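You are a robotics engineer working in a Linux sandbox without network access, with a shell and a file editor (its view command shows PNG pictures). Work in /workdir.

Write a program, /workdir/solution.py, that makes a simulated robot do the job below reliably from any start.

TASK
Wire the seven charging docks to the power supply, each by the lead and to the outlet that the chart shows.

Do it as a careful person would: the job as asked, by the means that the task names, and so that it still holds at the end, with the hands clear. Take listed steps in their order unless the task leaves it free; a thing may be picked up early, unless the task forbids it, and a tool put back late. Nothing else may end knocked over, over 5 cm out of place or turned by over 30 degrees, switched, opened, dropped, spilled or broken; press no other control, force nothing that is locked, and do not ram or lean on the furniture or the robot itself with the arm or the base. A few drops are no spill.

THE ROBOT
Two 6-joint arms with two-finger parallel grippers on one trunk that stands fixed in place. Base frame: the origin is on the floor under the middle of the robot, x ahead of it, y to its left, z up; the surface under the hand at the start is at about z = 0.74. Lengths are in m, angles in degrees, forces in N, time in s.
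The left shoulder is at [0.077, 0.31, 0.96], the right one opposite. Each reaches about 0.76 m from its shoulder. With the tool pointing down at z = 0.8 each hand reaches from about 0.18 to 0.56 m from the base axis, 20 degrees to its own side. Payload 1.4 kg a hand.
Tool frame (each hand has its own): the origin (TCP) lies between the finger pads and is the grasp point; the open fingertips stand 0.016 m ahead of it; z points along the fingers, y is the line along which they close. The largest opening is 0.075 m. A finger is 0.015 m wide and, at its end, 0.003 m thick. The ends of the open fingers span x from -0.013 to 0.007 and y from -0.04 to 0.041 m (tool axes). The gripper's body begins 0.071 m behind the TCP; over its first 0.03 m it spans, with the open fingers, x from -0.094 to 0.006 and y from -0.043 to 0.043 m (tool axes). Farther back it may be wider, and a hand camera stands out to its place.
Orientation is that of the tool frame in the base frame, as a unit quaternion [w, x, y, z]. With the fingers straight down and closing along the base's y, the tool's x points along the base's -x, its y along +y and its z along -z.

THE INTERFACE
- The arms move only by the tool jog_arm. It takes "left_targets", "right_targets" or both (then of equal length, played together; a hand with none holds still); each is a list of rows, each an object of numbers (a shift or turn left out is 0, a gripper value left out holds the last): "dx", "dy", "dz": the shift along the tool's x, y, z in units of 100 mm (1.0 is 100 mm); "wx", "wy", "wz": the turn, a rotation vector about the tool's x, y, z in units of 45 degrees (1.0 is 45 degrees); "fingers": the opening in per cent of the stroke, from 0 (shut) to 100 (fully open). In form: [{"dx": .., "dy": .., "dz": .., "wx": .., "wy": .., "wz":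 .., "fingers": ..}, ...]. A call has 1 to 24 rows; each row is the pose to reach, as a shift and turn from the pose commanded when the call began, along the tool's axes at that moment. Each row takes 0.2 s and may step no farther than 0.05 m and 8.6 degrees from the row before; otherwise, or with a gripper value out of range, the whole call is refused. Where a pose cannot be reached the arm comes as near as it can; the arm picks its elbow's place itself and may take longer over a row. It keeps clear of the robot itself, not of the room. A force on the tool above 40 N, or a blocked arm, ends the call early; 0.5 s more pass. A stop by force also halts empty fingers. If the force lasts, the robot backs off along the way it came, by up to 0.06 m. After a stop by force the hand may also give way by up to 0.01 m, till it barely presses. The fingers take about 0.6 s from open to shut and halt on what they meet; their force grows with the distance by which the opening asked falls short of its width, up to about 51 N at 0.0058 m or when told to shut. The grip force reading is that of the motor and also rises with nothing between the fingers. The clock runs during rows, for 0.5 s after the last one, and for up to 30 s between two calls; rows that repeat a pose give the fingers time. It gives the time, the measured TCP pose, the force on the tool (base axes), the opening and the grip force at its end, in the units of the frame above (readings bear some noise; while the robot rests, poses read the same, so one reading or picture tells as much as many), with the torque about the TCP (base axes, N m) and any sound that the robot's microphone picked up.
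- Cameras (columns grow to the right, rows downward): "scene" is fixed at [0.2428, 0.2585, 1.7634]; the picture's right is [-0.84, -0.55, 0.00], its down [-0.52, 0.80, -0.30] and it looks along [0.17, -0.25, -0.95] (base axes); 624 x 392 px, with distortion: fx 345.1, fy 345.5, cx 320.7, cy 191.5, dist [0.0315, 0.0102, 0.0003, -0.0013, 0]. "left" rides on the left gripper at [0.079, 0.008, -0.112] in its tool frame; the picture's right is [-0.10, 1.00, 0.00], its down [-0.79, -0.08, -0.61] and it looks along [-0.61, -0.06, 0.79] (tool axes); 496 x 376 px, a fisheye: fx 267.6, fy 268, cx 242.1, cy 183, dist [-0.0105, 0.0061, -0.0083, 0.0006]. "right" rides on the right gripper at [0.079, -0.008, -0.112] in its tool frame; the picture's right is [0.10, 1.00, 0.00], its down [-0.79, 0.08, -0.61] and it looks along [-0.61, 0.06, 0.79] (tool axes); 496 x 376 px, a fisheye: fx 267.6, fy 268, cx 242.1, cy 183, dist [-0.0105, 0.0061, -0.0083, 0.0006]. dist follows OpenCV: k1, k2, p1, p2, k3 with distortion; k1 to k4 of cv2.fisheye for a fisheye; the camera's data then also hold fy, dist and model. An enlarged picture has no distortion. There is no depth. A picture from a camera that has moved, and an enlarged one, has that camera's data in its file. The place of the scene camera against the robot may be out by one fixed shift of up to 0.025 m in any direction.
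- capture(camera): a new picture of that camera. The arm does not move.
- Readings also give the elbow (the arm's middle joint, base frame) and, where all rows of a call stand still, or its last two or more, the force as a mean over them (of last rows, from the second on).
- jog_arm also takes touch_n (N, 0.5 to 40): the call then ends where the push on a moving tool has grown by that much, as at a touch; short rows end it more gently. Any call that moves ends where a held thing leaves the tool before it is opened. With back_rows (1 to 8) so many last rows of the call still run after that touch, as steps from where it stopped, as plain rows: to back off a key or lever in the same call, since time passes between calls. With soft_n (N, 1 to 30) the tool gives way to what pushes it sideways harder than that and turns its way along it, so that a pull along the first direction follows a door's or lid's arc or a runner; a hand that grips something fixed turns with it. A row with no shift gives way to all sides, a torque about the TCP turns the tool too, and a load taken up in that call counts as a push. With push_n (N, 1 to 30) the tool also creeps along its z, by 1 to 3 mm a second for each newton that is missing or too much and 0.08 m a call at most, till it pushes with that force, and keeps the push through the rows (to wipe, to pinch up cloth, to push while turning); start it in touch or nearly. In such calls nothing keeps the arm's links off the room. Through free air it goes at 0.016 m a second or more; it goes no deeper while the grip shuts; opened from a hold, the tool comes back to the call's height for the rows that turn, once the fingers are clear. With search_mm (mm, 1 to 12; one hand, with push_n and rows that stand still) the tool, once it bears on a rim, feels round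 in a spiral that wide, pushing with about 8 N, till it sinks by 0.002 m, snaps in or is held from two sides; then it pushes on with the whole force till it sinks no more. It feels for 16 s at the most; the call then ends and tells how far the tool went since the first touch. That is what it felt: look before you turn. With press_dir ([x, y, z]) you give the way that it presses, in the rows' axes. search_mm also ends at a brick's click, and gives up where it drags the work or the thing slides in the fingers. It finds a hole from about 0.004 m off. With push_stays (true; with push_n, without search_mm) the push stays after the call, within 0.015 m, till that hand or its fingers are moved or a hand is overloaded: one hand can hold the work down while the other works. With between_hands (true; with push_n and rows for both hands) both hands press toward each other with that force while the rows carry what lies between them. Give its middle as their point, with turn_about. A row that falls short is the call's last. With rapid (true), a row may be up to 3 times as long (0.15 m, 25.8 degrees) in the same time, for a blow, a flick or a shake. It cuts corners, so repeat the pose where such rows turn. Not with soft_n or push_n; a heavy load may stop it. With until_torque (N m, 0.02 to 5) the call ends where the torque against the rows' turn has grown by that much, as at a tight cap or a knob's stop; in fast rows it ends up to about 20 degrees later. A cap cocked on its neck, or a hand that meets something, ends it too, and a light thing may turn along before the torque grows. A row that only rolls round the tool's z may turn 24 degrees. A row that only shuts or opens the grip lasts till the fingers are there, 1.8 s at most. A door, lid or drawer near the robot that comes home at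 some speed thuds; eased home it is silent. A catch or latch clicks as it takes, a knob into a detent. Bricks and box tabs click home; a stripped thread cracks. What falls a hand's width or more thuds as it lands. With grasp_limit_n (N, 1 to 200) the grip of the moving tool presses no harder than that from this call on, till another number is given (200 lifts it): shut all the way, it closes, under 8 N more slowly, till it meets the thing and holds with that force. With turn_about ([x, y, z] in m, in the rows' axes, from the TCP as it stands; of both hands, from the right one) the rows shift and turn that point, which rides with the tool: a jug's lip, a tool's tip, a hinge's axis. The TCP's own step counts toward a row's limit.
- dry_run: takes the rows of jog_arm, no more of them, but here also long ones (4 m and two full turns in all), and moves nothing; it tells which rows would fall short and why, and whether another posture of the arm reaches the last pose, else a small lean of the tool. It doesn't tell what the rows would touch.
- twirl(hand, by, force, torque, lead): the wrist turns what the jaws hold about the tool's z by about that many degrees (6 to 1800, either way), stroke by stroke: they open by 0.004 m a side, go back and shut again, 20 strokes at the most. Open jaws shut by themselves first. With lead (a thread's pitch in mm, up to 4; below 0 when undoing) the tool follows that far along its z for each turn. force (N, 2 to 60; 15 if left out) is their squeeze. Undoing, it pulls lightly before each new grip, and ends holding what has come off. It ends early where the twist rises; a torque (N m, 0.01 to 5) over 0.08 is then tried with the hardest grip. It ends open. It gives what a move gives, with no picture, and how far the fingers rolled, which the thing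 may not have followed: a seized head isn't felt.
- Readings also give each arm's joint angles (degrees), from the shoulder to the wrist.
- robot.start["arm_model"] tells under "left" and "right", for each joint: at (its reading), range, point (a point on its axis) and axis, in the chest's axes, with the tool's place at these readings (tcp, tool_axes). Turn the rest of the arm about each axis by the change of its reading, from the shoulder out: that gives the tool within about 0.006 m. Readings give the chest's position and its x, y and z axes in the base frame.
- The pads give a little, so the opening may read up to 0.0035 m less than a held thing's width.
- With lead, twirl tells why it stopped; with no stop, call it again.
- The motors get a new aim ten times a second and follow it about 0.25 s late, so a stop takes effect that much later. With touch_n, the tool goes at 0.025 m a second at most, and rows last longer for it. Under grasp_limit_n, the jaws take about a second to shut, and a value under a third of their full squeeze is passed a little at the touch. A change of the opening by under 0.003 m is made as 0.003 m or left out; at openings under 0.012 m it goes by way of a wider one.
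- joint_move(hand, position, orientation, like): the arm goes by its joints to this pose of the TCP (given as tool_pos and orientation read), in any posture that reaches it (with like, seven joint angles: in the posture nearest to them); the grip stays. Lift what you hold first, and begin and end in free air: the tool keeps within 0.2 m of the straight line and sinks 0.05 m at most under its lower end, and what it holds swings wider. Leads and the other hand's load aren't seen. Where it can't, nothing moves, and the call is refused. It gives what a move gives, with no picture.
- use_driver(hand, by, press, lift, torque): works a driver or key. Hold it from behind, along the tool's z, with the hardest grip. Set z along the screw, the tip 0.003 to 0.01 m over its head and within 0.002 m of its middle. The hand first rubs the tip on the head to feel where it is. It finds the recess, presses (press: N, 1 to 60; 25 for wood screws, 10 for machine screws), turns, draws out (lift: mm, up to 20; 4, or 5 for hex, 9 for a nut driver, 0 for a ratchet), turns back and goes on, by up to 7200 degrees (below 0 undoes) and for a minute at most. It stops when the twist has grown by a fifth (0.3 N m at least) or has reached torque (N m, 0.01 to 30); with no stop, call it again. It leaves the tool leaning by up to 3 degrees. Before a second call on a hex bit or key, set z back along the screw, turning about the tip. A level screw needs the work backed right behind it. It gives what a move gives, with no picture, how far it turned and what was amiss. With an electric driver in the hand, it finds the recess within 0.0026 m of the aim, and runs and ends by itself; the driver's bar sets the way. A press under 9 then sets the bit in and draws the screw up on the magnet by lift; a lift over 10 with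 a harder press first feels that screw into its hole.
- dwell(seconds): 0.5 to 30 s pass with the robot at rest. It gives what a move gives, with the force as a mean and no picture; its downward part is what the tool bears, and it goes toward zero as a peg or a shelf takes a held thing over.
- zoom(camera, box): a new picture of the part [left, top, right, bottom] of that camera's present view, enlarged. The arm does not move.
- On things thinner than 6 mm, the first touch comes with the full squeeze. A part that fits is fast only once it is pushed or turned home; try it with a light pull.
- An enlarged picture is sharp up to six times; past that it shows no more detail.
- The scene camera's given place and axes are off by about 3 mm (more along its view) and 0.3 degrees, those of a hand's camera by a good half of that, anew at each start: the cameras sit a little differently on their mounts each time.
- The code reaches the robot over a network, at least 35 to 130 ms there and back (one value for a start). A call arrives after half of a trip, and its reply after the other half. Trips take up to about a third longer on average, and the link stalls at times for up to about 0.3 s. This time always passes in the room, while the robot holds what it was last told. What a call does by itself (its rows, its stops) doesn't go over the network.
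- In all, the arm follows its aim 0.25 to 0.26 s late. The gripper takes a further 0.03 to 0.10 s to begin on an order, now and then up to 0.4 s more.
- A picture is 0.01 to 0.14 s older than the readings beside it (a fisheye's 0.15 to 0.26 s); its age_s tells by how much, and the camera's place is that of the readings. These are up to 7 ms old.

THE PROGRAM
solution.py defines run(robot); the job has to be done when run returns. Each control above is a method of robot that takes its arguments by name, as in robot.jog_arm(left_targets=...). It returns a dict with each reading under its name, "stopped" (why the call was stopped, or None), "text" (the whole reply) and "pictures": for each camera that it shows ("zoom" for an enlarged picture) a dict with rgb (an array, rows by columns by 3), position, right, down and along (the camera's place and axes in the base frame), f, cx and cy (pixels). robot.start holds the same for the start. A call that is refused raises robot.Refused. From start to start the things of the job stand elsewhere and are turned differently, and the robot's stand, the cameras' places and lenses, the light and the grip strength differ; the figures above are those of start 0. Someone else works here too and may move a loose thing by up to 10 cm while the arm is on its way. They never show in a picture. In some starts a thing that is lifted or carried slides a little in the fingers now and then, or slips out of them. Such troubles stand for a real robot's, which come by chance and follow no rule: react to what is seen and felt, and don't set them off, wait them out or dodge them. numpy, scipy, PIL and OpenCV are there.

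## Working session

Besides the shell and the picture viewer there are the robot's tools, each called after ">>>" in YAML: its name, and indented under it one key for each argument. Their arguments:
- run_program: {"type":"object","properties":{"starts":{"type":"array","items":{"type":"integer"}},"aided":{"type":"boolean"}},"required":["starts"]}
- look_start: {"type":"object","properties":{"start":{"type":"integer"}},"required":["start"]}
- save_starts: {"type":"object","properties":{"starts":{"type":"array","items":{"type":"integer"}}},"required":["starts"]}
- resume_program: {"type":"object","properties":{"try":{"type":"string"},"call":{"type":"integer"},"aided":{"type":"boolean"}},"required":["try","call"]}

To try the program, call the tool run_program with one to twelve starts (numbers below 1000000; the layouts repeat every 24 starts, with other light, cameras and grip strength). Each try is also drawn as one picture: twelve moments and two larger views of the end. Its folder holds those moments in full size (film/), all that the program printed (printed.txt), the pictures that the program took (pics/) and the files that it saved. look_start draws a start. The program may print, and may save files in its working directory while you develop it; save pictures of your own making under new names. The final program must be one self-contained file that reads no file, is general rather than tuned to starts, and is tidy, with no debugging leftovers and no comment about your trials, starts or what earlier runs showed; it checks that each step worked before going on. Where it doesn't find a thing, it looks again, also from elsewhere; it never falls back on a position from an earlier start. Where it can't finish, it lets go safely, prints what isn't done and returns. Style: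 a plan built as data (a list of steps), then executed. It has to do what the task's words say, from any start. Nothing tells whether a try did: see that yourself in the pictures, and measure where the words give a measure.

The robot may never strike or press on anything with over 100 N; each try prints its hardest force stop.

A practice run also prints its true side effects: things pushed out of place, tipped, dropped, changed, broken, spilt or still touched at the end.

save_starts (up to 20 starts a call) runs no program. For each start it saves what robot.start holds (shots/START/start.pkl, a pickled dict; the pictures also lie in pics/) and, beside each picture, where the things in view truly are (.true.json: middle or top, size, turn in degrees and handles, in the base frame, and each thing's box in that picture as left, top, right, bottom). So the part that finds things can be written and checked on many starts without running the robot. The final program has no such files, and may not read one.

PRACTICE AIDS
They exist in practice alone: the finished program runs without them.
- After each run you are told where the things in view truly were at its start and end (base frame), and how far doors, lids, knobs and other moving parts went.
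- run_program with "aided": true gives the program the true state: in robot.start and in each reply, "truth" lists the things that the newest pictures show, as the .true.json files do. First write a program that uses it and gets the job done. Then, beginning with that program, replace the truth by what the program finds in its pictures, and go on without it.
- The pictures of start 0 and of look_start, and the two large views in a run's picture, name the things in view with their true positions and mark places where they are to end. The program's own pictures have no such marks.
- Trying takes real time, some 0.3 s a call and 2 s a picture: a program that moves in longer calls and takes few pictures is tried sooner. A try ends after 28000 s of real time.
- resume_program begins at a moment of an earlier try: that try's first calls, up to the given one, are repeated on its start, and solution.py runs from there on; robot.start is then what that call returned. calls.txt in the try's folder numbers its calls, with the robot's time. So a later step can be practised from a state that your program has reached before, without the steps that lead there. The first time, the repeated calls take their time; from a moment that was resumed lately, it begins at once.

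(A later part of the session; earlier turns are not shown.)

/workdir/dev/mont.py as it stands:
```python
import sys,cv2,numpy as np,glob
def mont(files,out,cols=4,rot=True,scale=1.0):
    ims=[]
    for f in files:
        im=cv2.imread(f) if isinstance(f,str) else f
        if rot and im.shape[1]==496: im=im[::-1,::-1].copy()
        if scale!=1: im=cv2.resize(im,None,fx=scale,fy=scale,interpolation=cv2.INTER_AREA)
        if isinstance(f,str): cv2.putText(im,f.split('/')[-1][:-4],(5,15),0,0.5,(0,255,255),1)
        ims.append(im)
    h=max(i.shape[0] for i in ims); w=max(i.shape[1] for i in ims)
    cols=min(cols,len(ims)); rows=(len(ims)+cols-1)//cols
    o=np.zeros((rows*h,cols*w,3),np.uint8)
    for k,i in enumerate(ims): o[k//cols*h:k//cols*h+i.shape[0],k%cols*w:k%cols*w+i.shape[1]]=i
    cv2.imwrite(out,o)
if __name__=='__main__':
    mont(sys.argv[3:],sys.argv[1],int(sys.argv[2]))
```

```bash
cd /workdir; cat src/g_job.py; cat dev/tail_rec.py
```

```text
# ------------------------------------------------------------------------------------ the job

LEADS = {socket: colour for outlet, colour, dock in CHART for socket in (f"outlet {outlet}", f"{dock} dock")}

# A way to take a plug: to "insert" it at once, to "move" it first, or to "tug" it by its cable.
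# The place is what the fingers close on, and the hold is that place in the tool frame.
Grip = collections.namedtuple("Grip", "cost purpose plug arm place hold")


class Job:
    """Knows where the plugs lie and which are in, and carries out the plan's steps."""

    def __init__(self, robot):
        self.arms = {name: Arm(robot, name) for name in ("left", "right")}
        self.arms["left"].partner, self.arms["right"].partner = self.arms["right"], self.arms["left"]
        self.ready = []  # the arms that know where the station is
        self.lying = {colour: [] for colour in COLOURS}  # loose plugs, the last seen at the end
        self.plugged = set()
        self.tried = []  # the grips made since the last plug went in
        self.attempted = set()  # the sockets that a plug has been brought to
        self.overview = None
        self.stagger = itertools.cycle((0, 35 * MM, -35 * MM))  # so that no search repeats the last one

    def use(self, arm):
        """Gets the other arm out of this one's way."""
        park(arm.partner)
        return arm

    def nearest_arm(self, y):
        if not self.ready:
            raise Trouble("neither hand has found the station")
        return min(self.ready, key=lambda arm: abs(apply(arm.base, [0, arm.side * 0.31, 0])[1] - y))

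    def wired(self):
        """The colours of the leads that are plugged in at one end or both."""
        return {LEADS[socket] for socket in self.plugged}

    def loose_ends(self, colour):
        return 2 - sum(LEADS[socket] == colour for socket in self.plugged)

    # Finding plugs.

    def loose_plugs(self, view, colour, area):
        """The plugs of a lead that a picture shows lying in an area, not those in sockets."""
        eye = view.camera[:3, 3]
        homes = [seated(socket)[:3, 3] for socket in self.plugged if LEADS[socket] == colour]
        found = [(merit, plug) for merit, plug in find_plugs(view, colour, area)
                 if all(np.linalg.norm(np.cross(home - eye, unit(plug[:3, 3] - eye))) > 11 * MM for home in homes)]
        return [plug for rank, (merit, plug) in enumerate(found[:self.loose_ends(colour)]) if rank == 0 or merit > 1.35]

    def survey(self, y, colours, arm, x=-215 * MM, tilt=0.0):
        """Looks down on the table round y and notes the loose plugs of these colours there."""
        spots = [(hand, tool_pose([x, y * share, 160 * MM], tilt))
                 for share in (1, 0.8, 0.6) for hand in (arm, self.nearest_arm(y))]
        arm, spot = next(((hand, spot) for hand, spot in spots if hand.reaches(spot)), (None, None))
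        if arm is None:
            return []
        self.use(arm).move(spot, pace=45 * MM, opening=STROKE)
        area = (x - 85 * MM, 65 * MM, max(y - 170 * MM, -385 * MM), min(y + 170 * MM, 425 * MM))
        self.overview = arm.look([(depth, side, TABLE) for depth in area[:2] for side in area[2:]])
        seen = []
        for colour in colours:
            found = self.loose_plugs(self.overview, colour, area)
            others = [plug for plug in self.lying[colour] if all(distance(plug, new) > 25 * MM for new in found)]
            self.lying[colour] = (others + found)[-2:]
            seen += found
        say("survey", arm.name, round(y * 1000), *[c + show(p) for c in colours for p in self.lying[c] if any(p is q for q in seen)])
        return seen

    def find(self, colour, toward):
        """Looks for the loose plugs of a lead: where they were last, then all over the table."""
        known = [plug[1, 3] for plug in self.lying[colour]] or [toward]
        hint = np.mean([y for y in known if abs(y - known[-1]) < 120 * MM])
        arm = self.nearest_arm(toward)
        sweep = np.arange(-300, 301, 100) * MM + next(self.stagger)
        for y in dict.fromkeys([hint, toward, *sorted(sweep, key=lambda y: abs(y - hint))]):
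            seen = (self.survey(y, [colour], arm) or self.survey(y, [colour], arm, -140 * MM, 12 * DEG)
                    or self.inspect(arm, colour, plug_pose(-60 * MM, y, TABLE + RADIUS, 0))[0])
            if seen:
                return seen
        raise Trouble(f"no loose {colour} plug is in sight")

    def inspect(self, arm, colour, plug):
        """Looks down on a plug and its cable from close by. Returns the plugs there and the picture."""
        heading = (heading_of(plug) + np.pi / 2) % np.pi - np.pi / 2
        spots = ((hand, tool_pose(plug[:3, 3] + turn([0, 0, heading * share]) @ [-back * MM, 0, 125 * MM],
                                  tilt * DEG, heading * share))
                 for share in (1, 0.5, 0) for hand in (arm, self.nearest_arm(plug[1, 3]))
                 for back, tilt in ((40, 0), (25, 10), (0, 0), (60, 20), (100, 20)))
        arm, spot = next(((hand, spot) for hand, spot in spots
                          if clearance(spot, self.plugged) > 10 * MM and hand.reaches(spot)), (None, None))
        view = self.overview
        if arm is not None:
            self.use(arm).move(spot, pace=40 * MM, opening=STROKE)
            tail = plug[:3, 3] + turn([0, 0, heading]) @ [-120 * MM, 0, 0]
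            view = arm.look(np.vstack([box_round(plug[:3, 3], [45 * MM, 65 * MM, 0]), tail]))
        x, y = plug[:2, 3]
        return self.loose_plugs(view, colour, (x - 50 * MM, x + 50 * MM, y - 60 * MM, y + 60 * MM)), view

    # Choosing how to take a plug and where to put it.

    def can_grasp(self, arm, place, hold):
        tools = [shifted(tool_for(place, hold), UP * rise * MM) for rise in (0, 75, 20, 40)]
        return all(clearance(tool, self.plugged) > 1 * MM for tool in tools) and all(map(arm.reaches, tools[:2]))

    def body_grips(self, view, colour, plug, socket):
        """Ways to take a plug by its body, dearer the more other things lie on it or beside it."""
        own, others = lead_masks(view, colour)
        leads = np.maximum(own, others)
        straight = {(arm, tilt): 0.04 * (not can_insert(arm, socket, holding(tilt * DEG), 58 * DEG))
                    for arm in self.ready for tilt in (30, 36, 22) if socket}
        for behind, reverse in itertools.product((3, 1, 6, -3, -7), (False, True)):
            xs = (np.arange(-9, 12) - behind) * (1 - 2 * reverse)
            near, wide = (max(share_of(view, leads, plug, xs, side * np.arange(10, far)) for side in (-1, 1))
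                          for far in (15, 23))
            crowding = (1.3 * share_of(view, others, plug, xs, range(-6, 7), 3) + 0.5 * max(0, wide - 0.45)
                        + 0.4 * share_of(view, others, plug, range(-14, 20), range(-6, 7), 3))
            for arm, tilt, shallow in itertools.product(self.ready, (30, 36, 22, 43, 12, 3), (False, True)):
                hold = holding(tilt * DEG, behind * MM, 3.5 * MM * shallow, reverse)
                cost = (crowding + (0.04 + 0.15 * near if shallow else 0.35 * near) + 0.002 * abs(behind - 3)
                        + 0.002 * abs(tilt - 30) + 0.3 * reverse)
                yield Grip(cost + 0.2, "move", plug, arm, plug, hold)
                if (arm, tilt) in straight and behind > 0 and not reverse:
                    yield Grip(cost + straight[arm, tilt], "insert", plug, arm, plug, hold)

    def cable_grips(self, view, colour, plug):
        """Ways to take a plug's cable where it lies bare on the table."""
        own, others = lead_masks(view, colour)
        leads, beside = np.maximum(own, others), np.r_[-12:-4, 5:13]
        tugs = sum(grip.purpose == "tug" for grip in self.tried)
        for frame in trace_cable(view, colour, plug, 125 * MM)[5:-1]:
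            place = shifted(frame, UP * (TABLE + CABLE - frame[2, 3]))
            cost = (0.27 + 0.08 * tugs + 0.6 * (1 - share_of(view, own, frame, range(-9, 10), [0]))
                    + share_of(view, leads, frame, range(-10, 17), beside) + 0.7 * distance(place, plug) - 0.035)
            for arm, tilt, reverse in itertools.product(self.ready, (3, 20), (False, True)):
                yield Grip(cost + 0.002 * tilt + 0.2 * reverse, "tug", plug, arm, place, holding(tilt * DEG, 0, 0, reverse))

    def choose(self, view, colour, plugs, toward, socket, sure=True):
        """The cheapest grip that an arm can make.

        Plugs that are not surely seen are only tugged. So, by preference, is a plug whose cable
        runs under a wired lead: lifting it would thread one through the other.
        """
        def price(grip):
            gaps = np.array([distance(tool_for(grip.place, grip.hold), tool_for(old.place, old.hold)) for old in self.tried])
            return (grip.cost + 0.5 * np.linalg.norm(grip.plug[:3, 3] - toward)
                    + 0.02 * (grip.arm is not self.nearest_arm(toward[1] if grip.purpose == "insert" else grip.plug[1, 3]))
                    + np.sum(0.03 * np.exp(-(gaps / (3 * MM)) ** 2) + 0.13 * np.exp(-(gaps / (14 * MM)) ** 2)))

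        grips, covers = [], self.wired() - {colour}
        for plug in plugs:
            depth = last_crossing(view, colour, plug, covers, 125 * MM)
            drag = 2 * abs(plug[1, 3] - toward[1]) + 0.35 * (self.loose_ends(colour) == 2 and depth > HALF + STRIDE)
            say("crossing", round(depth * 1000))
            ways = [*self.cable_grips(view, colour, plug), *(self.body_grips(view, colour, plug, socket) if sure else ())]
            grips += [way._replace(cost=way.cost + drag * (distance(way.place, plug) < depth)) for way in ways]
        for grip in sorted(grips, key=price):
            if self.can_grasp(grip.arm, grip.place, grip.hold):
                if grip.purpose != "insert" or can_insert(grip.arm, socket, grip.hold):
                    return grip
        raise Trouble(f"no hand can get at the {colour} plug")

    def free_spot(self, arm, colour, plug, hold, wish, socket, facing=0.0):
        """A bare place near wish for a held plug, from where it can be taken to its socket."""
        own, others = lead_masks(self.overview, colour)
        taken = np.maximum(0.3 * own, others)
        room = np.stack(np.broadcast_arrays(np.arange(-24, 27, 3)[:, None], np.arange(-18, 19, 2), 0), axis=-1) * MM
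        plugs = np.array([other[:3, 3] for others in self.lying.values() for other in others] + [plug[:3, 3]])
        options = []
        for x, y, heading in itertools.product(range(-155, -45, 15), range(-320, 321, 10), (0, -30, 30, -60, 60, -90, 90)):
            spot = plug_pose(x * MM, y * MM, TABLE + RADIUS, heading * DEG)
            if np.linalg.norm(plugs - spot[:3, 3], axis=1).min() > 30 * MM:
                pixels = self.overview.project(apply(spot, room))
                crowd = sample(taken, pixels).mean() + 0.1 * (1 - self.overview.inside(pixels).mean())
                options.append((np.linalg.norm(spot[:2, 3] - wish) + 0.5 * crowd + 0.08 * abs(heading * DEG - facing), spot))
        takers = [(other, holding(tilt * DEG)) for other in self.ready for tilt in (30, 36)
                  if socket is None or can_insert(other, socket, holding(tilt * DEG))]
        fallback = None
        for _, spot in sorted(options, key=lambda option: option[0])[:1500]:
            if self.can_grasp(arm, spot, hold):
                if any(self.can_grasp(other, shifted(spot, [0, -other.side * 20 * MM, 0]), grip) for other, grip in takers):
                    return spot
                fallback = spot if fallback is None else fallback
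        if fallback is None:
            raise Trouble("there is no place to lay the plug down")
        return fallback

    def note_move(self, colour, plug, spot=None):
        """Notes that a plug is gone from its place, and where it lies now."""
        self.lying[colour] = [other for other in self.lying[colour] if distance(other, plug) > 20 * MM]
        self.lying[colour] += [] if spot is None else [spot]

    def take(self, colour, plugs, toward, landing, socket=None):
        """Picks up one of these plugs, or only tugs it free. Returns the grip; None after a tug.

        A lead that lies under a wired one, or out at the side, is drawn out to landing.
        """
        rough = min(plugs, key=lambda plug: np.linalg.norm(plug[:3, 3] - toward)
                    + 0.06 * sum(distance(old.plug, plug) < 20 * MM for old in self.tried))
        seen, view = self.inspect(self.nearest_arm((rough[1, 3] + toward[1]) / 2), colour, rough)
        grip = self.choose(view, colour, seen or [rough], toward, socket, bool(seen))
        say("choice", grip.purpose, grip.arm.name, "%.2f" % grip.cost, show(grip.plug), len(seen), "place", show(grip.place), "hold", show(tool_pose([0, 0, 0], TILT) @ grip.hold))
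        self.tried.append(grip)
        arm, plug = self.use(grip.arm), grip.plug
        if grip.purpose == "tug":
            hold = grip.hold @ pose(position=[distance(grip.place, plug), 0, RADIUS - CABLE])
            x, y, _ = apply(plug, [-70 * MM, 0, 0])
            spot = self.free_spot(arm, colour, plug, hold, [min(x, CLEAR - 15 * MM), y], socket, heading_of(plug))
            say("tug", colour, show(spot))
            grasp_cable(arm, colour, grip.place, grip.hold)
            self.note_move(colour, plug, spot)
            tug(arm, colour, hold, spot)
            return None
        astray = self.loose_ends(colour) == 2 and (
            max(abs(other[1, 3]) for other in plugs) > ASIDE
            or last_crossing(self.overview, colour, plug, self.wired(), 190 * MM) > HALF + STRIDE)
        hold = grasp(arm, colour, plug, grip.hold, view.camera[:3, 3] - plug[:3, 3])
        arm.move(backed_off(arm, arm.tool, 12 * MM, 20 * MM), backed_off(arm, arm.tool, 40 * MM, 36 * MM), pace=10 * MM)
        hold, view = check_hold(arm, colour, hold)
        draped = share_of(view, lead_masks(view, colour)[1], arm.tool @ hold, range(-12, 14), range(-5, 6), 6) > 0.06
        fit = (grip.purpose == "insert" and not draped and is_firm(arm, hold, 1 * MM)
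               and can_insert(arm, socket, hold, 36 * DEG, 4 * MM))
        say("fit", fit, "draped", draped)
        self.note_move(colour, plug)
        if astray and is_firm(arm, hold):
            say("draw out", landing * 1000)
            self.lying[colour] = [plug_pose(*landing, TABLE + RADIUS, 0)]
            draw_out(arm, colour, landing, toward[1])
        return grip._replace(hold=hold, purpose="insert" if fit else "move")

    def put(self, colour, grip, wish, socket=None):
        spot = self.free_spot(grip.arm, colour, grip.plug, grip.hold, wish, socket)
        say("put", colour, show(spot))
        self.lying[colour].append(spot)
        lay_down(grip.arm, colour, grip.hold, spot)

    # The steps of the plan.

    def get_bearings(self, hand):
        """Learns where the station is for one hand, and where the plugs lie on its side."""
        arm = self.use(self.arms[hand])
        calibrate(arm)
        if arm not in self.ready:
            self.ready.append(arm)
        for y in (70 * MM, 230 * MM):
            self.survey(arm.side * y, COLOURS, arm)

    def move_back(self, colour):
        """Lays the plugs of a lead behind the place where the loops of other leads will lie."""
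        for _ in range(4):
            known = [plug[1, 3] for plug in self.lying[colour]] or [0.0]
            plugs = [plug for plug in self.find(colour, known[-1])
                     if (plug[0, 3] > CLEAR + 25 * MM and abs(plug[1, 3]) < ASIDE)
                     or last_crossing(self.overview, colour, plug, self.wired(), 125 * MM) > HALF + STRIDE]
            if not plugs:
                return
            plug = max(plugs, key=lambda plug: plug[0, 3])
            wish = np.array([CLEAR - 10 * MM, np.clip(plug[1, 3], -300 * MM, 300 * MM)])
            grip = self.take(colour, [plug], np.r_[wish, TABLE], wish)
            if grip:
                self.put(colour, grip, wish)

    def connect(self, socket):
        """Puts a loose plug of the right lead into a socket."""
        colour, mouth = LEADS[socket], SOCKETS[socket]
        if socket in self.plugged:
            return
        if socket in self.attempted:
            self.attempted.remove(socket)
            short = self.shortfalls({socket})[socket]
            if short is not None:
                return self.reseat(socket, short)
        mate = next(other for other in LEADS if LEADS[other] == colour and other != socket)
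        span = SOCKETS[mate][1] - mouth[1]
        landing = np.array([-120 * MM, np.clip(SOCKETS[mate][1] + np.sign(span) * 30 * MM, -220 * MM, 220 * MM)])
        for _ in range(6):
            grip = self.take(colour, self.find(colour, mouth[1]), mouth, landing, socket)
            if grip and grip.purpose == "insert":
                break
            if grip:
                self.put(colour, grip, (grip.arm.tool @ grip.hold)[:2, 3], socket)
        else:
            raise Trouble(f"the {colour} plug cannot be brought to {socket}")
        low, high = sorted((grip.arm.tool[1, 3], mouth[1]))
        if abs(span) < 100 * MM and any(low < plug[1, 3] < high for other, plugs in self.lying.items()
                                        for plug in plugs if other != colour and self.loose_ends(other)):
            say("swing")
            swing_over(grip.arm, colour, mouth[1], (220 if mate in self.plugged else 150) * MM)
        self.attempted.add(socket)
        insert(grip.arm, colour, socket, grip.hold)
        if "snap" not in grip.arm.sounds:
            let_go(grip.arm)
            raise Trouble(f"the {colour} plug did not snap into {socket}")
        self.attempted.remove(socket)
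        self.plugged.add(socket)
        self.tried.clear()
        let_go(grip.arm)

    def shortfalls(self, sockets):
        """How far the plug in each of these sockets stands out, as seen from above; None if absent."""
        readings, empty = collections.defaultdict(list), set()
        for y in np.array([200, 70, -70, -200, -270, -135, 0, 135, 270]) * MM:
            near = {socket for socket in self.plugged | sockets if abs(SOCKETS[socket][1] - y) < 135 * MM}
            if all(readings[socket] for socket in near & sockets - empty):
                continue
            arm = self.use(self.nearest_arm(y))
            spots = [tool_pose([x * MM, y, 203 * MM], tilt * DEG) for x in (-5, -35, -65) for tilt in (15, 22)]
            arm.move(next(filter(arm.reaches, spots), spots[-1]), pace=45 * MM, opening=STROKE)
            view = arm.look(box_round([20 * MM, y, 27 * MM], [60 * MM, 150 * MM, 35 * MM]))
            for socket, short in standing_out(view, near).items():
                leads = np.maximum(*lead_masks(view, LEADS[socket]))
                if short is not None:
                    readings[socket].append(short)
                elif share_of(view, leads, seated(socket), range(-10, 6), range(-4, 5)) < 0.4:
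                    empty.add(socket)
        say("shortfalls", {s: np.round(np.array(r) * 1000, 1).tolist() for s, r in sorted(readings.items())}, empty)
        return {socket: np.mean(readings[socket]) if readings[socket] else None if socket in empty else 3 * MM
                for socket in sockets}

    def reseat(self, socket, short):
        """Grips a plug that has crept out of its socket and pushes it home again."""
        options = [(arm, holding(tilt * DEG)) for tilt in (30, 36, 22) for arm in self.ready]
        arm, hold = next(((arm, hold) for arm, hold in options if can_insert(arm, socket, hold)), options[0])
        self.use(arm).move(shifted(tool_for(seated(socket), hold), [-40 * MM, 0, 110 * MM]), pace=40 * MM)
        if find_socket(hover(arm, seated(socket), hold, OPENING), SOCKETS[socket]) is not None:
            withdraw(arm)
            self.plugged.discard(socket)
            return self.connect(socket)
        hold = grasp(arm, LEADS[socket], seated(socket, short), hold)
        if is_firm(arm, hold):
            push_home(arm, hold, SOCKETS[socket])
        self.plugged.add(socket)
        let_go(arm)

    def check_all(self):
        """Looks at every socket, and mends what is not right."""
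        for tolerance, last in ((1.3 * MM, False), (1.3 * MM, False), (1.6 * MM, False), (2 * MM, True)):
            shorts = self.shortfalls(set(SOCKETS))
            self.plugged = {socket for socket, short in shorts.items() if short is not None}
            faults = [socket for socket in SOCKETS if socket not in self.plugged or abs(shorts[socket]) > tolerance]
            if not faults:
                return
            if last:
                raise Trouble("these may not be right: " + ", ".join(faults))
            for socket in faults:
                self.carry_out(("reseat", socket, shorts[socket]) if socket in self.plugged else ("connect", socket), 2)

    def finish(self):
        for arm in self.arms.values():
            park(arm)

    def carry_out(self, step, attempts):
        """Carries out a step, freeing the hands after each miss. Returns why it failed, or None."""
        for _ in range(attempts):
            say("=====", step[0], step[1:])
            try:
                return getattr(self, step[0])(*step[1:])
            except (Trouble, self.arms["left"].robot.Refused) as trouble:
                say("TROUBLE", trouble)
                reason = str(trouble)
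                for arm in self.ready:
                    free_hand(arm)
        return reason


def standing_out(view, sockets):
    """How far the plugs in these sockets stand out, measured against each other; None if unseen."""
    slack = np.r_[6 * MM, 4 * MM, 0.3 * MM, 1e-6, 2 * DEG, 2 * DEG]
    fits = {socket: max((fit_plug(view, LEADS[socket], seated(socket, short), slack, 6 * MM) for short in (0, 6 * MM)),
                        key=lambda fit: fit[1]) for socket in sockets}
    seen = [socket for socket in sockets if fits[socket][1] > 0.45]
    shorts = dict.fromkeys(sockets)
    if seen:
        homes = np.array([seated(socket)[:3, 3] for socket in seen])
        pixels = view.project([fits[socket][0][:3, 3] for socket in seen])
        fit_camera(view, homes, pixels, view.camera, np.r_[[2 * MM] * 3, [0.4 * DEG] * 3], 0.6)
        for socket, home, pixel in zip(seen, homes, pixels):
            shorts[socket] = home[0] - view.on_plane(pixel, 2, home[2])[0]
    return shorts


def make_plan():
    """The steps, each as the name of one of Job's methods and its arguments.

    The order keeps finished loops off the leads that still wait, and fills each outlet before
    the cable of the dock above it comes to hang in the way.
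    """
    sockets = {colour: (f"outlet {number}", f"{dock} dock") for number, colour, dock in CHART}
    order = ("red", "green", "white", "orange", "purple", "yellow", "blue")
    near = dict.fromkeys(order[:3], ("blue", "yellow")) | {"orange": ("purple",)}
    plan = [("get_bearings", "left"), ("get_bearings", "right")]
    for colour in order:
        plan += [("move_back", other) for other in near.get(colour, ())]
        plan += [("connect", socket) for socket in sockets[colour]]
    return plan + [("check_all",), ("finish",)]


def run(robot):
    job = Job(robot)
    for step in make_plan():
        trouble = job.carry_out(step, {"check_all": 1, "move_back": 2}.get(step[0], 5))
        if trouble:
            print("not done:", *step, "-", trouble)




# ---- development recorder
import pickle as _pickle, time as _time, traceback as _tb
np.set_printoptions(suppress=True, precision=2, linewidth=170)
_LOG = {"calls": [], "views": []}
class _Rec:
    def __init__(s, robot):
        s.r = robot; s.start = robot.start; s.Refused = robot.Refused
    def __getattr__(s, n):
        def f(**k):
            t = _time.time()
            r = getattr(s.r, n)(**k)
            _LOG["calls"].append((n, k, {a: b for a, b in r.items() if a != "pictures"}, _time.time() - t))
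            return r
        return f
_look = Arm.look
def _rec_look(self, *a, **k):
    v = _look(self, *a, **k)
    import sys
    d = dict(hand=self.name, camera0=v.camera.copy(), tool=self.tool, focal=v.focal, centre=v.centre, n=len(_LOG["calls"]), width=self.width,
             tag="/".join(sys._getframe(i).f_code.co_name for i in (3, 2, 1)), view=v)
    for old in _LOG["views"][-8:-7]:
        if "view" in old: old["camera"] = old.pop("view").camera
    _LOG["views"].append(d)
    return v
Arm.look = _rec_look
def say(*a):
    print(f"[c{len(_LOG['calls'])} v{len(_LOG['views']) - 1}]", *a)
_run = run
def run(robot):
    global MODE
    MODE = MODE[int(round(robot.start["left_tool_pos"][0] * 1e4)) % len(MODE)]
    print("MODE", MODE)
    t = _time.time()
    try:
        _run(_Rec(robot))
    finally:
        for d in _LOG["views"]:
            if "view" in d: d["camera"] = d.pop("view").camera
        _pickle.dump(_LOG, open("log.pkl", "wb"))
        print("real time", round(_time.time() - t), "in calls", round(sum(c[3] for c in _LOG["calls"])))
def show(p):
    return "(%.1f %.1f %.1f h%.1f p%.1f)" % (*(p[:3, 3] * 1000), heading_of(p) / DEG, pitch_of(p) / DEG)
```

```bash
cd /workdir; ls dev; cat dev/sum.sh dev/seg.sh dev/vw.py dev/end.py dev/sim1.py; ls; ls runs 2>/dev/null | tail -5; df -h /workdir | tail -1; nproc
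```

```text
__pycache__
build.sh
cal.pkl
end.py
exp1.py
exp2.py
exp3.py
exp4.py
exp5.py
fin.py
holds.pkl
holds2.pkl
holes0.py
ins.py
lay.py
lib0.py
mont.py
off.py
pc.py
seg.sh
sim0.py
sim1.py
sum.sh
t1.py
t10.py
t11.py
t12.py
t13.py
t14.py
t15.py
t16.py
t17.py
t18.py
t19.py
t2.py
t20.py
t21.py
t3.py
t30.py
t31.py
t32.py
t33.py
t34.py
t35.py
t36.py
t37.py
t4.py
t40.py
t41.py
t42.py
t43.py
t44.py
t45.py
t46.py
t47.py
t5.py
t50.py
t51.py
t52.py
t53.py
t54.py
t55.py
t6.py
t7.py
t8.py
t9.py
tail_rec.py
vw.py
y0.py
#!/bin/bash
# condensed story of a run
for d in /workdir/runs/$1*; do echo "## $(basename $d) $(grep MODE $d/printed.txt)"; 
python3 - $d/printed.txt <<'P'
import sys,re
out=[];cur=None
for l in open(sys.argv[1]):
    m=re.match(r"\[c(\d+) v(-?\d+)\] (.*)",l)
    if not m:
        if l.startswith('not done') or 'Error' in l: out.append('\n  '+l.strip())
        continue
    c,v,t=m.groups()
    if t.startswith('====='):
        n=t.split()[1]; a=re.sub(r"[()',]",'',' '.join(t.split()[2:])).replace('outlet ','o').replace(' dock','')
        if n in('get_bearings','finish'): continue
        cur=' %s%s@%s'%({'connect':'','make_room':'room:','move_back':'back:'}.get(n,n+':'),a[:12],v)
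        if n!='make_room': out.append(cur); cur=None
    else:
        k=None
        if t.startswith('TROUBLE'): k='[v%s %s]'%(v,t[8:].replace('the ','').replace(' plug','')[:40])
        elif t.startswith('put'): k='+put'
        elif t.startswith('socket'): k='.'
        elif t.startswith('tug'): k='+tug'
        elif t.startswith('draw out'): k='+DRAW'
        elif t.startswith('swing'): k='~'
        elif t.startswith('too wide'): k='+wide'
        elif 'pop' in t: k='+POP'
        if k:
            if cur: out.append(cur); cur=None
            out.append(k)
print(''.join(out)[:int(2500)])
P
done
#!/bin/bash
# seg.sh run from to : printed lines between view numbers
awk -v a=$2 -v b=$3 '{ if (match($0,/ v-?[0-9]+\]/)) { v=substr($0,RSTART+2,RLENGTH-3)+0; if (v>=a && v<=b) print } }' /workdir/runs/$1/printed.txt | grep -v "stop: stopped in row . (.* hand): the arm was blocked;" | sed 's/  */ /g' | cut -c1-${4:-170}
exec(open('/workdir/dev/off.py').read())
ims=[]
for a in sys.argv[2:]:
    if 'start' in a: r=Run(a); continue
    im=cv2.imread(r.files[int(a)])[::-1,::-1].copy()
    cv2.putText(im,r.dir.split('/')[-1]+' v'+a+' '+r.views[int(a)]['tag'].split('/')[-1],(5,15),0,0.5,(0,255,255),1); ims.append(im)
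mont(ims,'/workdir/v/a.png',int(sys.argv[1]),rot=False)
"""the middle two check views of each try of a run"""
__name__='x'
exec(open('/workdir/dev/off.py').read())
ims=[]
for d in sorted(glob.glob('/workdir/runs/'+sys.argv[1]+'_*')):
    r=Run(d.split('/')[-1]); ks=[k for k,v in enumerate(r.views) if 'shortfalls' in v['tag']][-4:]
    for k in ks:
        im=cv2.imread(r.files[k])[::-1,::-1].copy(); cv2.putText(im,d.split('/')[-1]+' v%d'%k,(5,15),0,0.5,(0,255,255),1); ims.append(im)
mont(ims,'/workdir/v/a.png',4,rot=False)
exec(open('/workdir/dev/off.py').read())
import time
def say(*a): print(*a)
def show(p): return "(%.1f %.1f %.1f h%.1f p%.1f)" % (*(p[:3, 3] * 1000), heading_of(p) / DEG, pitch_of(p) / DEG)
def mkjob(y0):
    class R: start=pickle.load(open('/workdir/shots/0/start.pkl','rb'))
    job=Job(R)
    for a in job.arms.values():
        a.errors[:3]=-np.array([0.4955,y0,0.7645]); job.ready.append(a)
    return job
if __name__=='__main__':
  for y0 in (-0.02,-0.12):
    job=mkjob(y0)
    for t in (22,30,36,43):
        print(t,[ (s[:4]+s[-1], ''.join(a.name[0] for a in job.ready if can_insert(a,s,holding(t*DEG)))) for s in SOCKETS])
  print([(b,t,round(1000*clearance(tool_for(seated('outlet 4'),holding(t*DEG,b*MM))),1),round(1000*clearance(tool_for(seated('mister dock'),holding(t*DEG,b*MM))),1),apply(np.linalg.inv(holding(t*DEG,b*MM)),HEEL)[[0,2]].round(4)*1000) for b in (1,4,7) for t in (22,30,43)])
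  job=mkjob(0); a=job.ready[0]
  for x,z in ((-90,130),(-90,250),(-90,360),(-90,460),(-180,460),(-70,460),(-70,360),(-170,260),(-110,130)):
    print(x,z,[next(((i,t) for i in range(0,300,30) for t in (30,45,60,75,90) if a.reaches(tool_pose(np.array([x,y+i,z])*MM,t*DEG))),None) for y in (400,300,200,100,0,-100)])
__pycache__
dev
pics
runs
shots
solution.py
src
src_old14
src_old16
src_old17
src_old18
src_old20
start0
v
021_start55
021_start56
021_start57
021_start58
021_start91
/dev/vda        252G  5.3G   76G   7% /
2
```

```bash
cd /workdir; cp -r src src_old21; dev/sum.sh 021; cat dev/off.py
```

```text
## 021_start48 MODE B
 back:blue@19 back:yellow@20+put o1@25~. radio@31~. back:blue@37 back:yellow@38 o2@39. torch@45. back:blue@51 back:yellow@52 o4@53. scanner@59~. back:purple@65+put+put+put o6@78. pager@84. o5@90+put. battery@100+put. o7@110. mister@116. o3@122. scrubber@128. check_all:@134
## 021_start49 MODE B
 back:blue@15+put+put back:yellow@24+put o1@29+put~. radio@39~. back:blue@45 back:yellow@46 o2@47. torch@53+put. back:blue@63 back:yellow@64 o4@65. scanner@72. back:purple@78+put+put o6@87. pager@93. o5@99. battery@105. o7@111. mister@117. o3@123. scrubber@129[v135 no hand can get at blue] scrubber@135. check_all:@141
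## 021_start50 MODE B
 back:blue@19 back:yellow@20+put o1@25~. radio@31. back:blue@37 back:yellow@38 o2@39.. torch@46. back:blue@52 back:yellow@53 o4@54. scanner@60~. back:purple@66+DRAW+put o6@71. pager@77. o5@83+tug. battery@92. o7@98. mister@104. o3@110+tug. scrubber@119+tug. check_all:@128
## 021_start51 MODE B
 back:blue@19+put+tug back:yellow@27+put+put+put+put o1@43~. radio@49~. back:blue@55 back:yellow@56+put+put o2@65. torch@71. back:blue@77 back:yellow@78 o4@79. scanner@85~. back:purple@91+put o6@96. pager@102. o5@108. battery@114. o7@120+put. mister@130. o3@137. scrubber@143.....[v153 blue does not go into scrubber dock] scrubber@153. check_all:@160 reseat:o6 np.float6@164 reseat:o6 np.float6@170
## 021_start52 MODE B
 back:blue@19+put+put+put back:yellow@32+put o1@37~. radio@43~. back:blue@49 back:yellow@50 o2@51. torch@57. back:blue@63 back:yellow@64 o4@65. scanner@71~. back:purple@77+put o6@82. pager@88. o5@94. battery@100. o7@106. mister@112. o3@118. scrubber@124. check_all:@130
## 021_start53 MODE B
 back:blue@19+put+put back:yellow@28 o1@29+put~. radio@39~. back:blue@45 back:yellow@46 o2@47. torch@53. back:blue@59 back:yellow@60 o4@61. scanner@67~. back:purple@73+put o6@78. pager@84+put. o5@94. battery@100. o7@106. mister@112. o3@118.[v125 blue has shifted in fingers] o3@125.. scrubber@133. check_all:@145
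## 021_start54 MODE B
 back:blue@19+put back:yellow@24+put o1@29~. radio@35~. back:blue@41 back:yellow@42 o2@43.. torch@50. back:blue@56 back:yellow@57 o4@58. scanner@64. back:purple@71+DRAW+put+put o6@80. pager@86. o5@92. battery@98+put. o7@108. mister@114. o3@120. scrubber@126. check_all:@132
## 021_start55 MODE B
 back:blue@19 back:yellow@20+put+put+put o1@33~. radio@39~. back:blue@45 back:yellow@46 o2@47. torch@53. back:blue@59+put[v63 blue lead is snagged] back:blue@63 back:yellow@64[v68 yellow sits badly in fingers] back:yellow@68+tug+tug+tug o4@78. scanner@84. back:purple@90+put o6@95. pager@101. o5@107. battery@113. o7@119+put+put~. mister@133. o3@139+put+DRAW+put+tug. scrubber@159+tug. check_all:@168 reseat:o1 np.float6@172
## 021_start56 MODE B
 back:blue@19+put+put back:yellow@28+put o1@33~. radio@39~. back:blue@45+tug+put back:yellow@53 o2@54. torch@60. back:blue@66 back:yellow@67 o4@68. scanner@74~. back:purple@80+put+put o6@89. pager@95. o5@101. battery@107. o7@113+tug. mister@122. o3@128. scrubber@134+tug[v137 blue cable is no longer where it was] scrubber@137+tug[v140 blue lead is snagged] scrubber@140+tug[v143 blue cable is no longer where it was] scrubber@143+tug[v146 blue cable is no longer where it was] scrubber@146+tug[v149 blue lead is snagged]
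  not done: connect scrubber dock - the blue lead is snagged check_all:@149 scrubber@153+put[v161 blue is no longer where it was] scrubber@161[v164 blue is no longer where it was] reseat:o1 np.float6@168 scrubber@170+put. reseat:scanner np.f@184
## 021_start57 MODE B
 back:blue@16+put back:yellow@21 o1@22~. radio@28~. back:blue@34+tug+put+put+put back:yellow@49 o2@50. torch@56+put+put. back:blue@70 back:yellow@71 o4@72. scanner@78~. back:purple@84+put o6@89. pager@95. o5@101. battery@107. o7@113. mister@119. o3@125. scrubber@131+tug. check_all:@140
## 021_start58 MODE B
 back:blue@19+put back:yellow@24 o1@25~.. radio@32. back:blue@38 back:yellow@39 o2@40. torch@46. back:blue@52 back:yellow@53 o4@54. scanner@60~. back:purple@66+put+put o6@75. pager@81+put[v85 left arm was stopped on its way] pager@85[v85 left arm was stopped on its way] pager@85[v85 left arm was stopped on its way] pager@85[v85 left arm was stopped on its way] pager@85[v85 left arm was stopped on its way]
  not done: connect pager dock - the left arm was stopped on its way o5@85[v85 left arm was stopped on its way] o5@85[v85 left arm was stopped on its way] o5@85[v85 left arm was stopped on its way] o5@85[v85 left arm was stopped on its way] o5@85[v85 left arm was stopped on its way]
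  not done: connect outlet 5 - the left arm was stopped on its way battery@85[v85 left arm was stopped on its way] battery@85[v85 left arm was stopped on its way] battery@85[v85 left arm was stopped on its way] battery@85[v85 left arm was stopped on its way] battery@85[v85 left arm was stopped on its way]
  not done: connect battery dock - the left arm was stopped on its way o7@85[v85 left arm was stopped on its way] o7@85[v85 left arm was stopped on its way] o7@85[v85 left arm was stopped on its way] o7@85[v85 left arm was stopped on its way] o7@85[v85 left arm was stopped on its way]
  not done: connect outlet 7 - the left arm was stopped on its way mister@85[v85 left arm was stopped on its way] mister@85[v85 left arm was stopped on its way] mister@85[v85 left arm was stopped on its way] mister@85[v85 left arm was stopped on its way] mister@85[v85 left arm was stopped on its way]
  not done: connect mister dock - the left arm was stopped on its way o3@85[v85 left arm was stopped on its way] o3@85[v85 left arm was stopped on its way] o3@85[v85 left arm was stopped on its way] o3@85[v85 left arm was stopped on its way] o3@85[v85 left arm was stopped on its way]
  not done: connect outlet 3 - the left arm was stopped on its way scrubber@85[v85 left arm was stopped on its way] scrubber@85[v85 left arm was stopped on its way] scrubber@85[v85 left arm was stopped on its way] scrubber@85[v85 left arm was stopped on its way] scrubber@85[v85 left arm was stopped on its way]
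  not done: connect scrubber dock - the left arm was stopped on its way check_all:@85 o3@89~. o5@95. o7@101~. scrubber@107. mister@113+tug[v116 yellow cable is no longer where it was] mister@116[v119 fingers missed yellow] battery@119. pager@125+tug+tug[v131 fingers missed orange cable] pager@131. reseat:o5 np.flo
## 021_start91 MODE B
 back:blue@19+put+put back:yellow@28+put+put o1@37~. radio@43~. back:blue@49+put+put+put+DRAW+put back:yellow@65 o2@66. torch@72. back:blue@78+tug+put back:yellow@86 o4@87. scanner@93~. back:purple@99+put o6@104. pager@110. o5@116+DRAW. battery@122. o7@128+tug~. mister@137~. o3@143+DRAW. scrubber@149[v153 fingers missed blue] scrubber@153+put. check_all:@163
"""offline helpers: load the src modules and recorded views"""
import glob,pickle,sys,os
import numpy as np,cv2
np.set_printoptions(suppress=True,precision=2,linewidth=190)
for f in sorted(glob.glob('/workdir/src/[a-z]_*.py')): exec(compile(open(f).read(),f,'exec'))
sys.path.insert(0,'/workdir/dev')
from mont import mont
SC=np.r_[[1000]*3,[57.3]*3]
class Run:
    def __init__(s,name):
        s.dir=(glob.glob(f'/workdir/runs/{name}')+glob.glob(f'/workdir/runs/{name}_*'))[0]
        s.log=pickle.load(open(s.dir+'/log.pkl','rb'))
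        s.files=sorted(glob.glob(s.dir+'/pics/*zoom.png'),key=lambda f:int(os.path.basename(f).split('_')[0]))
        s.views=s.log['views']; s.calls=s.log['calls']
        z=np.cumsum([c[0]=='zoom' for c in s.calls]); s.files=[s.files[z[d['n']-1]-1] for d in s.views]
    def view(s,k,placed=False):
        d=s.views[k]
        v=View(dict(rgb=cv2.imread(s.files[k])[:,:,::-1],f=d['focal'],cx=d['centre'][0],cy=d['centre'][1]),d['camera' if placed else 'camera0'].copy())
        v.tool=d['tool']; return v
def draw(v,plugs=(),pts=(),up=1):
    im=np.ascontiguousarray(v.rgb[:,:,::-1]).astype(np.uint8)
    for p in plugs:
        o,_=outline(v,p)
        for x,y in v.project(apply(p,o)): cv2.circle(im,(int(x*16),int(y*16)),12,(255,0,255),-1,cv2.LINE_AA,4)
        x,y=v.project(apply(p,TIP)); cv2.circle(im,(int(x*16),int(y*16)),30,(0,255,255),1,cv2.LINE_AA,4)
    for x,y in pts: cv2.circle(im,(int(x*16),int(y*16)),20,(0,0,255),-1,cv2.LINE_AA,4)
    return im
import json
def station_origin(start):
    t=json.load(open(glob.glob(f'/workdir/shots/{start%24}/pics/*scene*.true.json')[0]))['things']
    return t
def truth_of(r,k,y0):
    rep=r.calls[r.views[k]['n']-1][2]; T=rep.get('truth',[]); T=T.get('things',[]) if isinstance(T,dict) else T
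    return [(t['name'].split()[0],np.array(t['centre'])-[0.4955,y0,0.7645],t.get('yaw'),t.get('tilt')) for t in T if t['name'].endswith(' plug')]
```

```bash
cd /workdir; dev/seg.sh 021_start56 134 170 150 | grep -v haul | head -70; python3 dev/vw.py 3 021_start56 135 136 138 139 147 148
```

```text
[c681 v134] held (7.0 0.7 -12.1 h0.0 p1.4) 0.72 heel [-4.35 -0.74 -4.63] expected [-4.76 -0.62 -4.36] w 0.0135
[c681 v134] socket True [0. 1.28 0.88] tip [-12.11 -1.78 1.13] bias [-0.11 0.08 -0.2 -0.29 -0.1 -0.03] elbow 64
[c686 v134] near [-3.68 -0.31 0.39]
[c687 v134] poke [ 5.01 -0.02 -0.07]
[c688 v134] push (4, 4) [7.01 1.71 0.91] 0.0135 
[c689 v134] push (8, 11, 11) [12.84 4.07 1.95] 0.0135 
[c690 v134] push (11, 15, 18, 20, 20) [21.39 6.95 3.75] 0.0135 snap
[c694 v134] ===== connect ('scrubber dock',)
[c697 v135] survey right 140 blue(-34.8 78.8 -17.7 h-3.9 p-0.0)
[c699 v136] crossing 45
[c699 v136] choice tug right 0.66 (-34.8 78.8 -17.7 h-3.9 p-0.0) 0 place (-59.5 42.3 -22.7 h144.1 p0.0) hold (5.7 0.0 -9.4 h0.0 p27.0)
[c699 v136] tug blue (-140.0 80.0 -17.5 h0.0 p0.0)
[c703 v137] cable 0.0 0.0
[c703 v137] TROUBLE the blue cable is no longer where it was
[c707 v137] ===== connect ('scrubber dock',)
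[c710 v138] survey right 109 blue(-32.8 78.5 -17.0 h6.7 p1.7)
[c712 v139] crossing 124
[c712 v139] choice tug right 0.77 (-29.1 77.9 -17.2 h14.4 p0.0) 1 place (-94.0 131.9 -22.7 h-56.1 p0.0) hold (5.7 0.0 -9.4 h0.0 p27.0)
[c712 v139] tug blue (-110.0 40.0 -17.5 h0.0 p0.0)
[c715 v140] cable -5.0 0.45
[c723 v140] down 9.0 [5.15 2.69 8.08]
[c724 v140] grip 0.0033
[c729 v140] TROUBLE the blue lead is snagged
[c734 v140] ===== connect ('scrubber dock',)
[c736 v141] survey right 90 blue(-21.3 87.0 -18.2 h48.7 p-2.3)
[c738 v142] crossing 79
[c738 v142] choice tug right 0.52 (-21.3 87.0 -18.2 h48.7 p-2.3) 0 place (-125.3 99.0 -22.7 h-53.3 p0.0) hold (5.7 0.0 -9.4 h0.0 p27.0)
[c738 v142] tug blue (-155.0 30.0 -17.5 h60.0 p0.0)
[c741 v143] cable 1.0 0.27
[c741 v143] TROUBLE the blue cable is no longer where it was
[c745 v143] ===== connect ('scrubber dock',)
[c747 v144] survey right 63 blue(-16.3 89.3 -18.2 h49.3 p-1.6)
[c749 v145] crossing 84
[c749 v145] choice tug right 0.70 (-16.3 89.3 -18.2 h49.3 p-1.6) 0 place (-69.6 70.5 -22.7 h-32.0 p0.0) hold (5.7 0.0 -9.4 h0.0 p27.0)
[c749 v145] tug blue (-155.0 40.0 -17.5 h60.0 p0.0)
[c752 v146] cable -2.5 0.34
[c752 v146] TROUBLE the blue cable is no longer where it was
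[c756 v146] ===== connect ('scrubber dock',)
[c758 v147] survey right 65 blue(-19.9 92.3 -17.9 h50.0 p-1.5)
[c760 v148] crossing 80
[c760 v148] choice tug right 0.70 (-19.9 92.3 -17.9 h50.0 p-1.5) 0 place (-124.7 99.1 -22.7 h-50.0 p0.0) hold (7.3 0.0 -9.9 h0.0 p10.0)
[c760 v148] tug blue (-140.0 40.0 -17.5 h60.0 p0.0)
[c763 v149] cable 9.0 0.51
[c768 v149] down 10.1 [2.52 2.74 9.03]
[c769 v149] grip 0.0018
[c775 v149] TROUBLE the blue lead is snagged
[c780 v149] ===== check_all ()
[c790 v153] shortfalls {'battery dock': [-0.0, -0.1], 'mister dock': [-0.3, 0.0], 'outlet 1': [0.3, 0.6], 'outlet 2': [-1.1, -0.7], 'outlet 3': [-0.0,
[c790 v153] ===== connect ('scrubber dock',)
[c792 v154] survey right 40
[c794 v155] survey right 40 blue(-22.3 166.0 -19.5 h85.8 p-5.3)
[c796 v156] crossing 70
[c796 v156] choice move right 0.58 (-25.6 173.0 -19.0 h91.2 p1.4) 1 place (-25.6 173.0 -19.0 h91.2 p1.4) hold (0.5 0.0 -11.0 h0.0 p8.0)
[c799 v157] hover (-27.9 175.3 -17.1 h90.9 p1.8) 1.00 (-27.6 172.3 -14.5 h91.4 p-0.9) 1.00 (-26.5 164.4 -8.7 h92.6 p-1.7) 0.56 (-27.8 174.2 -16.2 h91.
[c807 v157] down 2.0 [ 1.75 -0.28 1.72]
[c808 v157] grip 0.0135
[c810 v158] held (-0.5 0.9 -13.5 h0.3 p7.6) 0.64 heel [ 2.87 -0.87 -3.76] expected [ 1.41 0. -4.05] w 0.0135
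[c810 v158] fit False draped False
[c810 v158] put blue (-95.0 140.0 -17.5 h0.0 p0.0)
[c820 v159] survey right 90 blue(-113.0 140.6 -19.6 h145.6 p1.0)
[c822 v160] crossing 49
[c822 v160] choice insert right 0.33 (-114.5 139.6 -19.5 h144.9 p0.9) 1 place (-114.5 139.6 -19.5 h144.9 p0.9) hold (9.0 0.0 -14.5 h0.0 p0.0)
[c826 v161] hover (-115.5 141.7 -19.1 h144.7 p1.1) 0.14 (-119.3 144.2 -12.6 h145.3 p1.5) 0.27 (-114.7 140.8 -8.7 h145.4 p1.9) 0.30
[c826 v161] TROUBLE the blue plug is no longer where it was
[c827 v161] ===== connect ('scrubber dock',)
[c830 v162] survey right 90 blue(-109.9 147.4 -19.7 h142.8 p-2.1)
[c832 v163] crossing 54
[c832 v163] choice insert right 0.34 (-110.0 144.9 -19.4 h143.8 p0.7) 1 place (-110.0 144.9 -19.4 h143.8 p0.7) hold (9.0 0.0 -14.5 h0.0 p0.0)
[c836 v164] hover (-109.2 145.6 -19.5 h144.0 p0.6) 0.02 (-111.0 147.6 -13.6 h143.9 p0.7) 0.09 (-115.0 149.5 -7.3 h144.2 p0.6) 0.06
[c836 v164] TROUBLE the blue plug is no longer where it was
```

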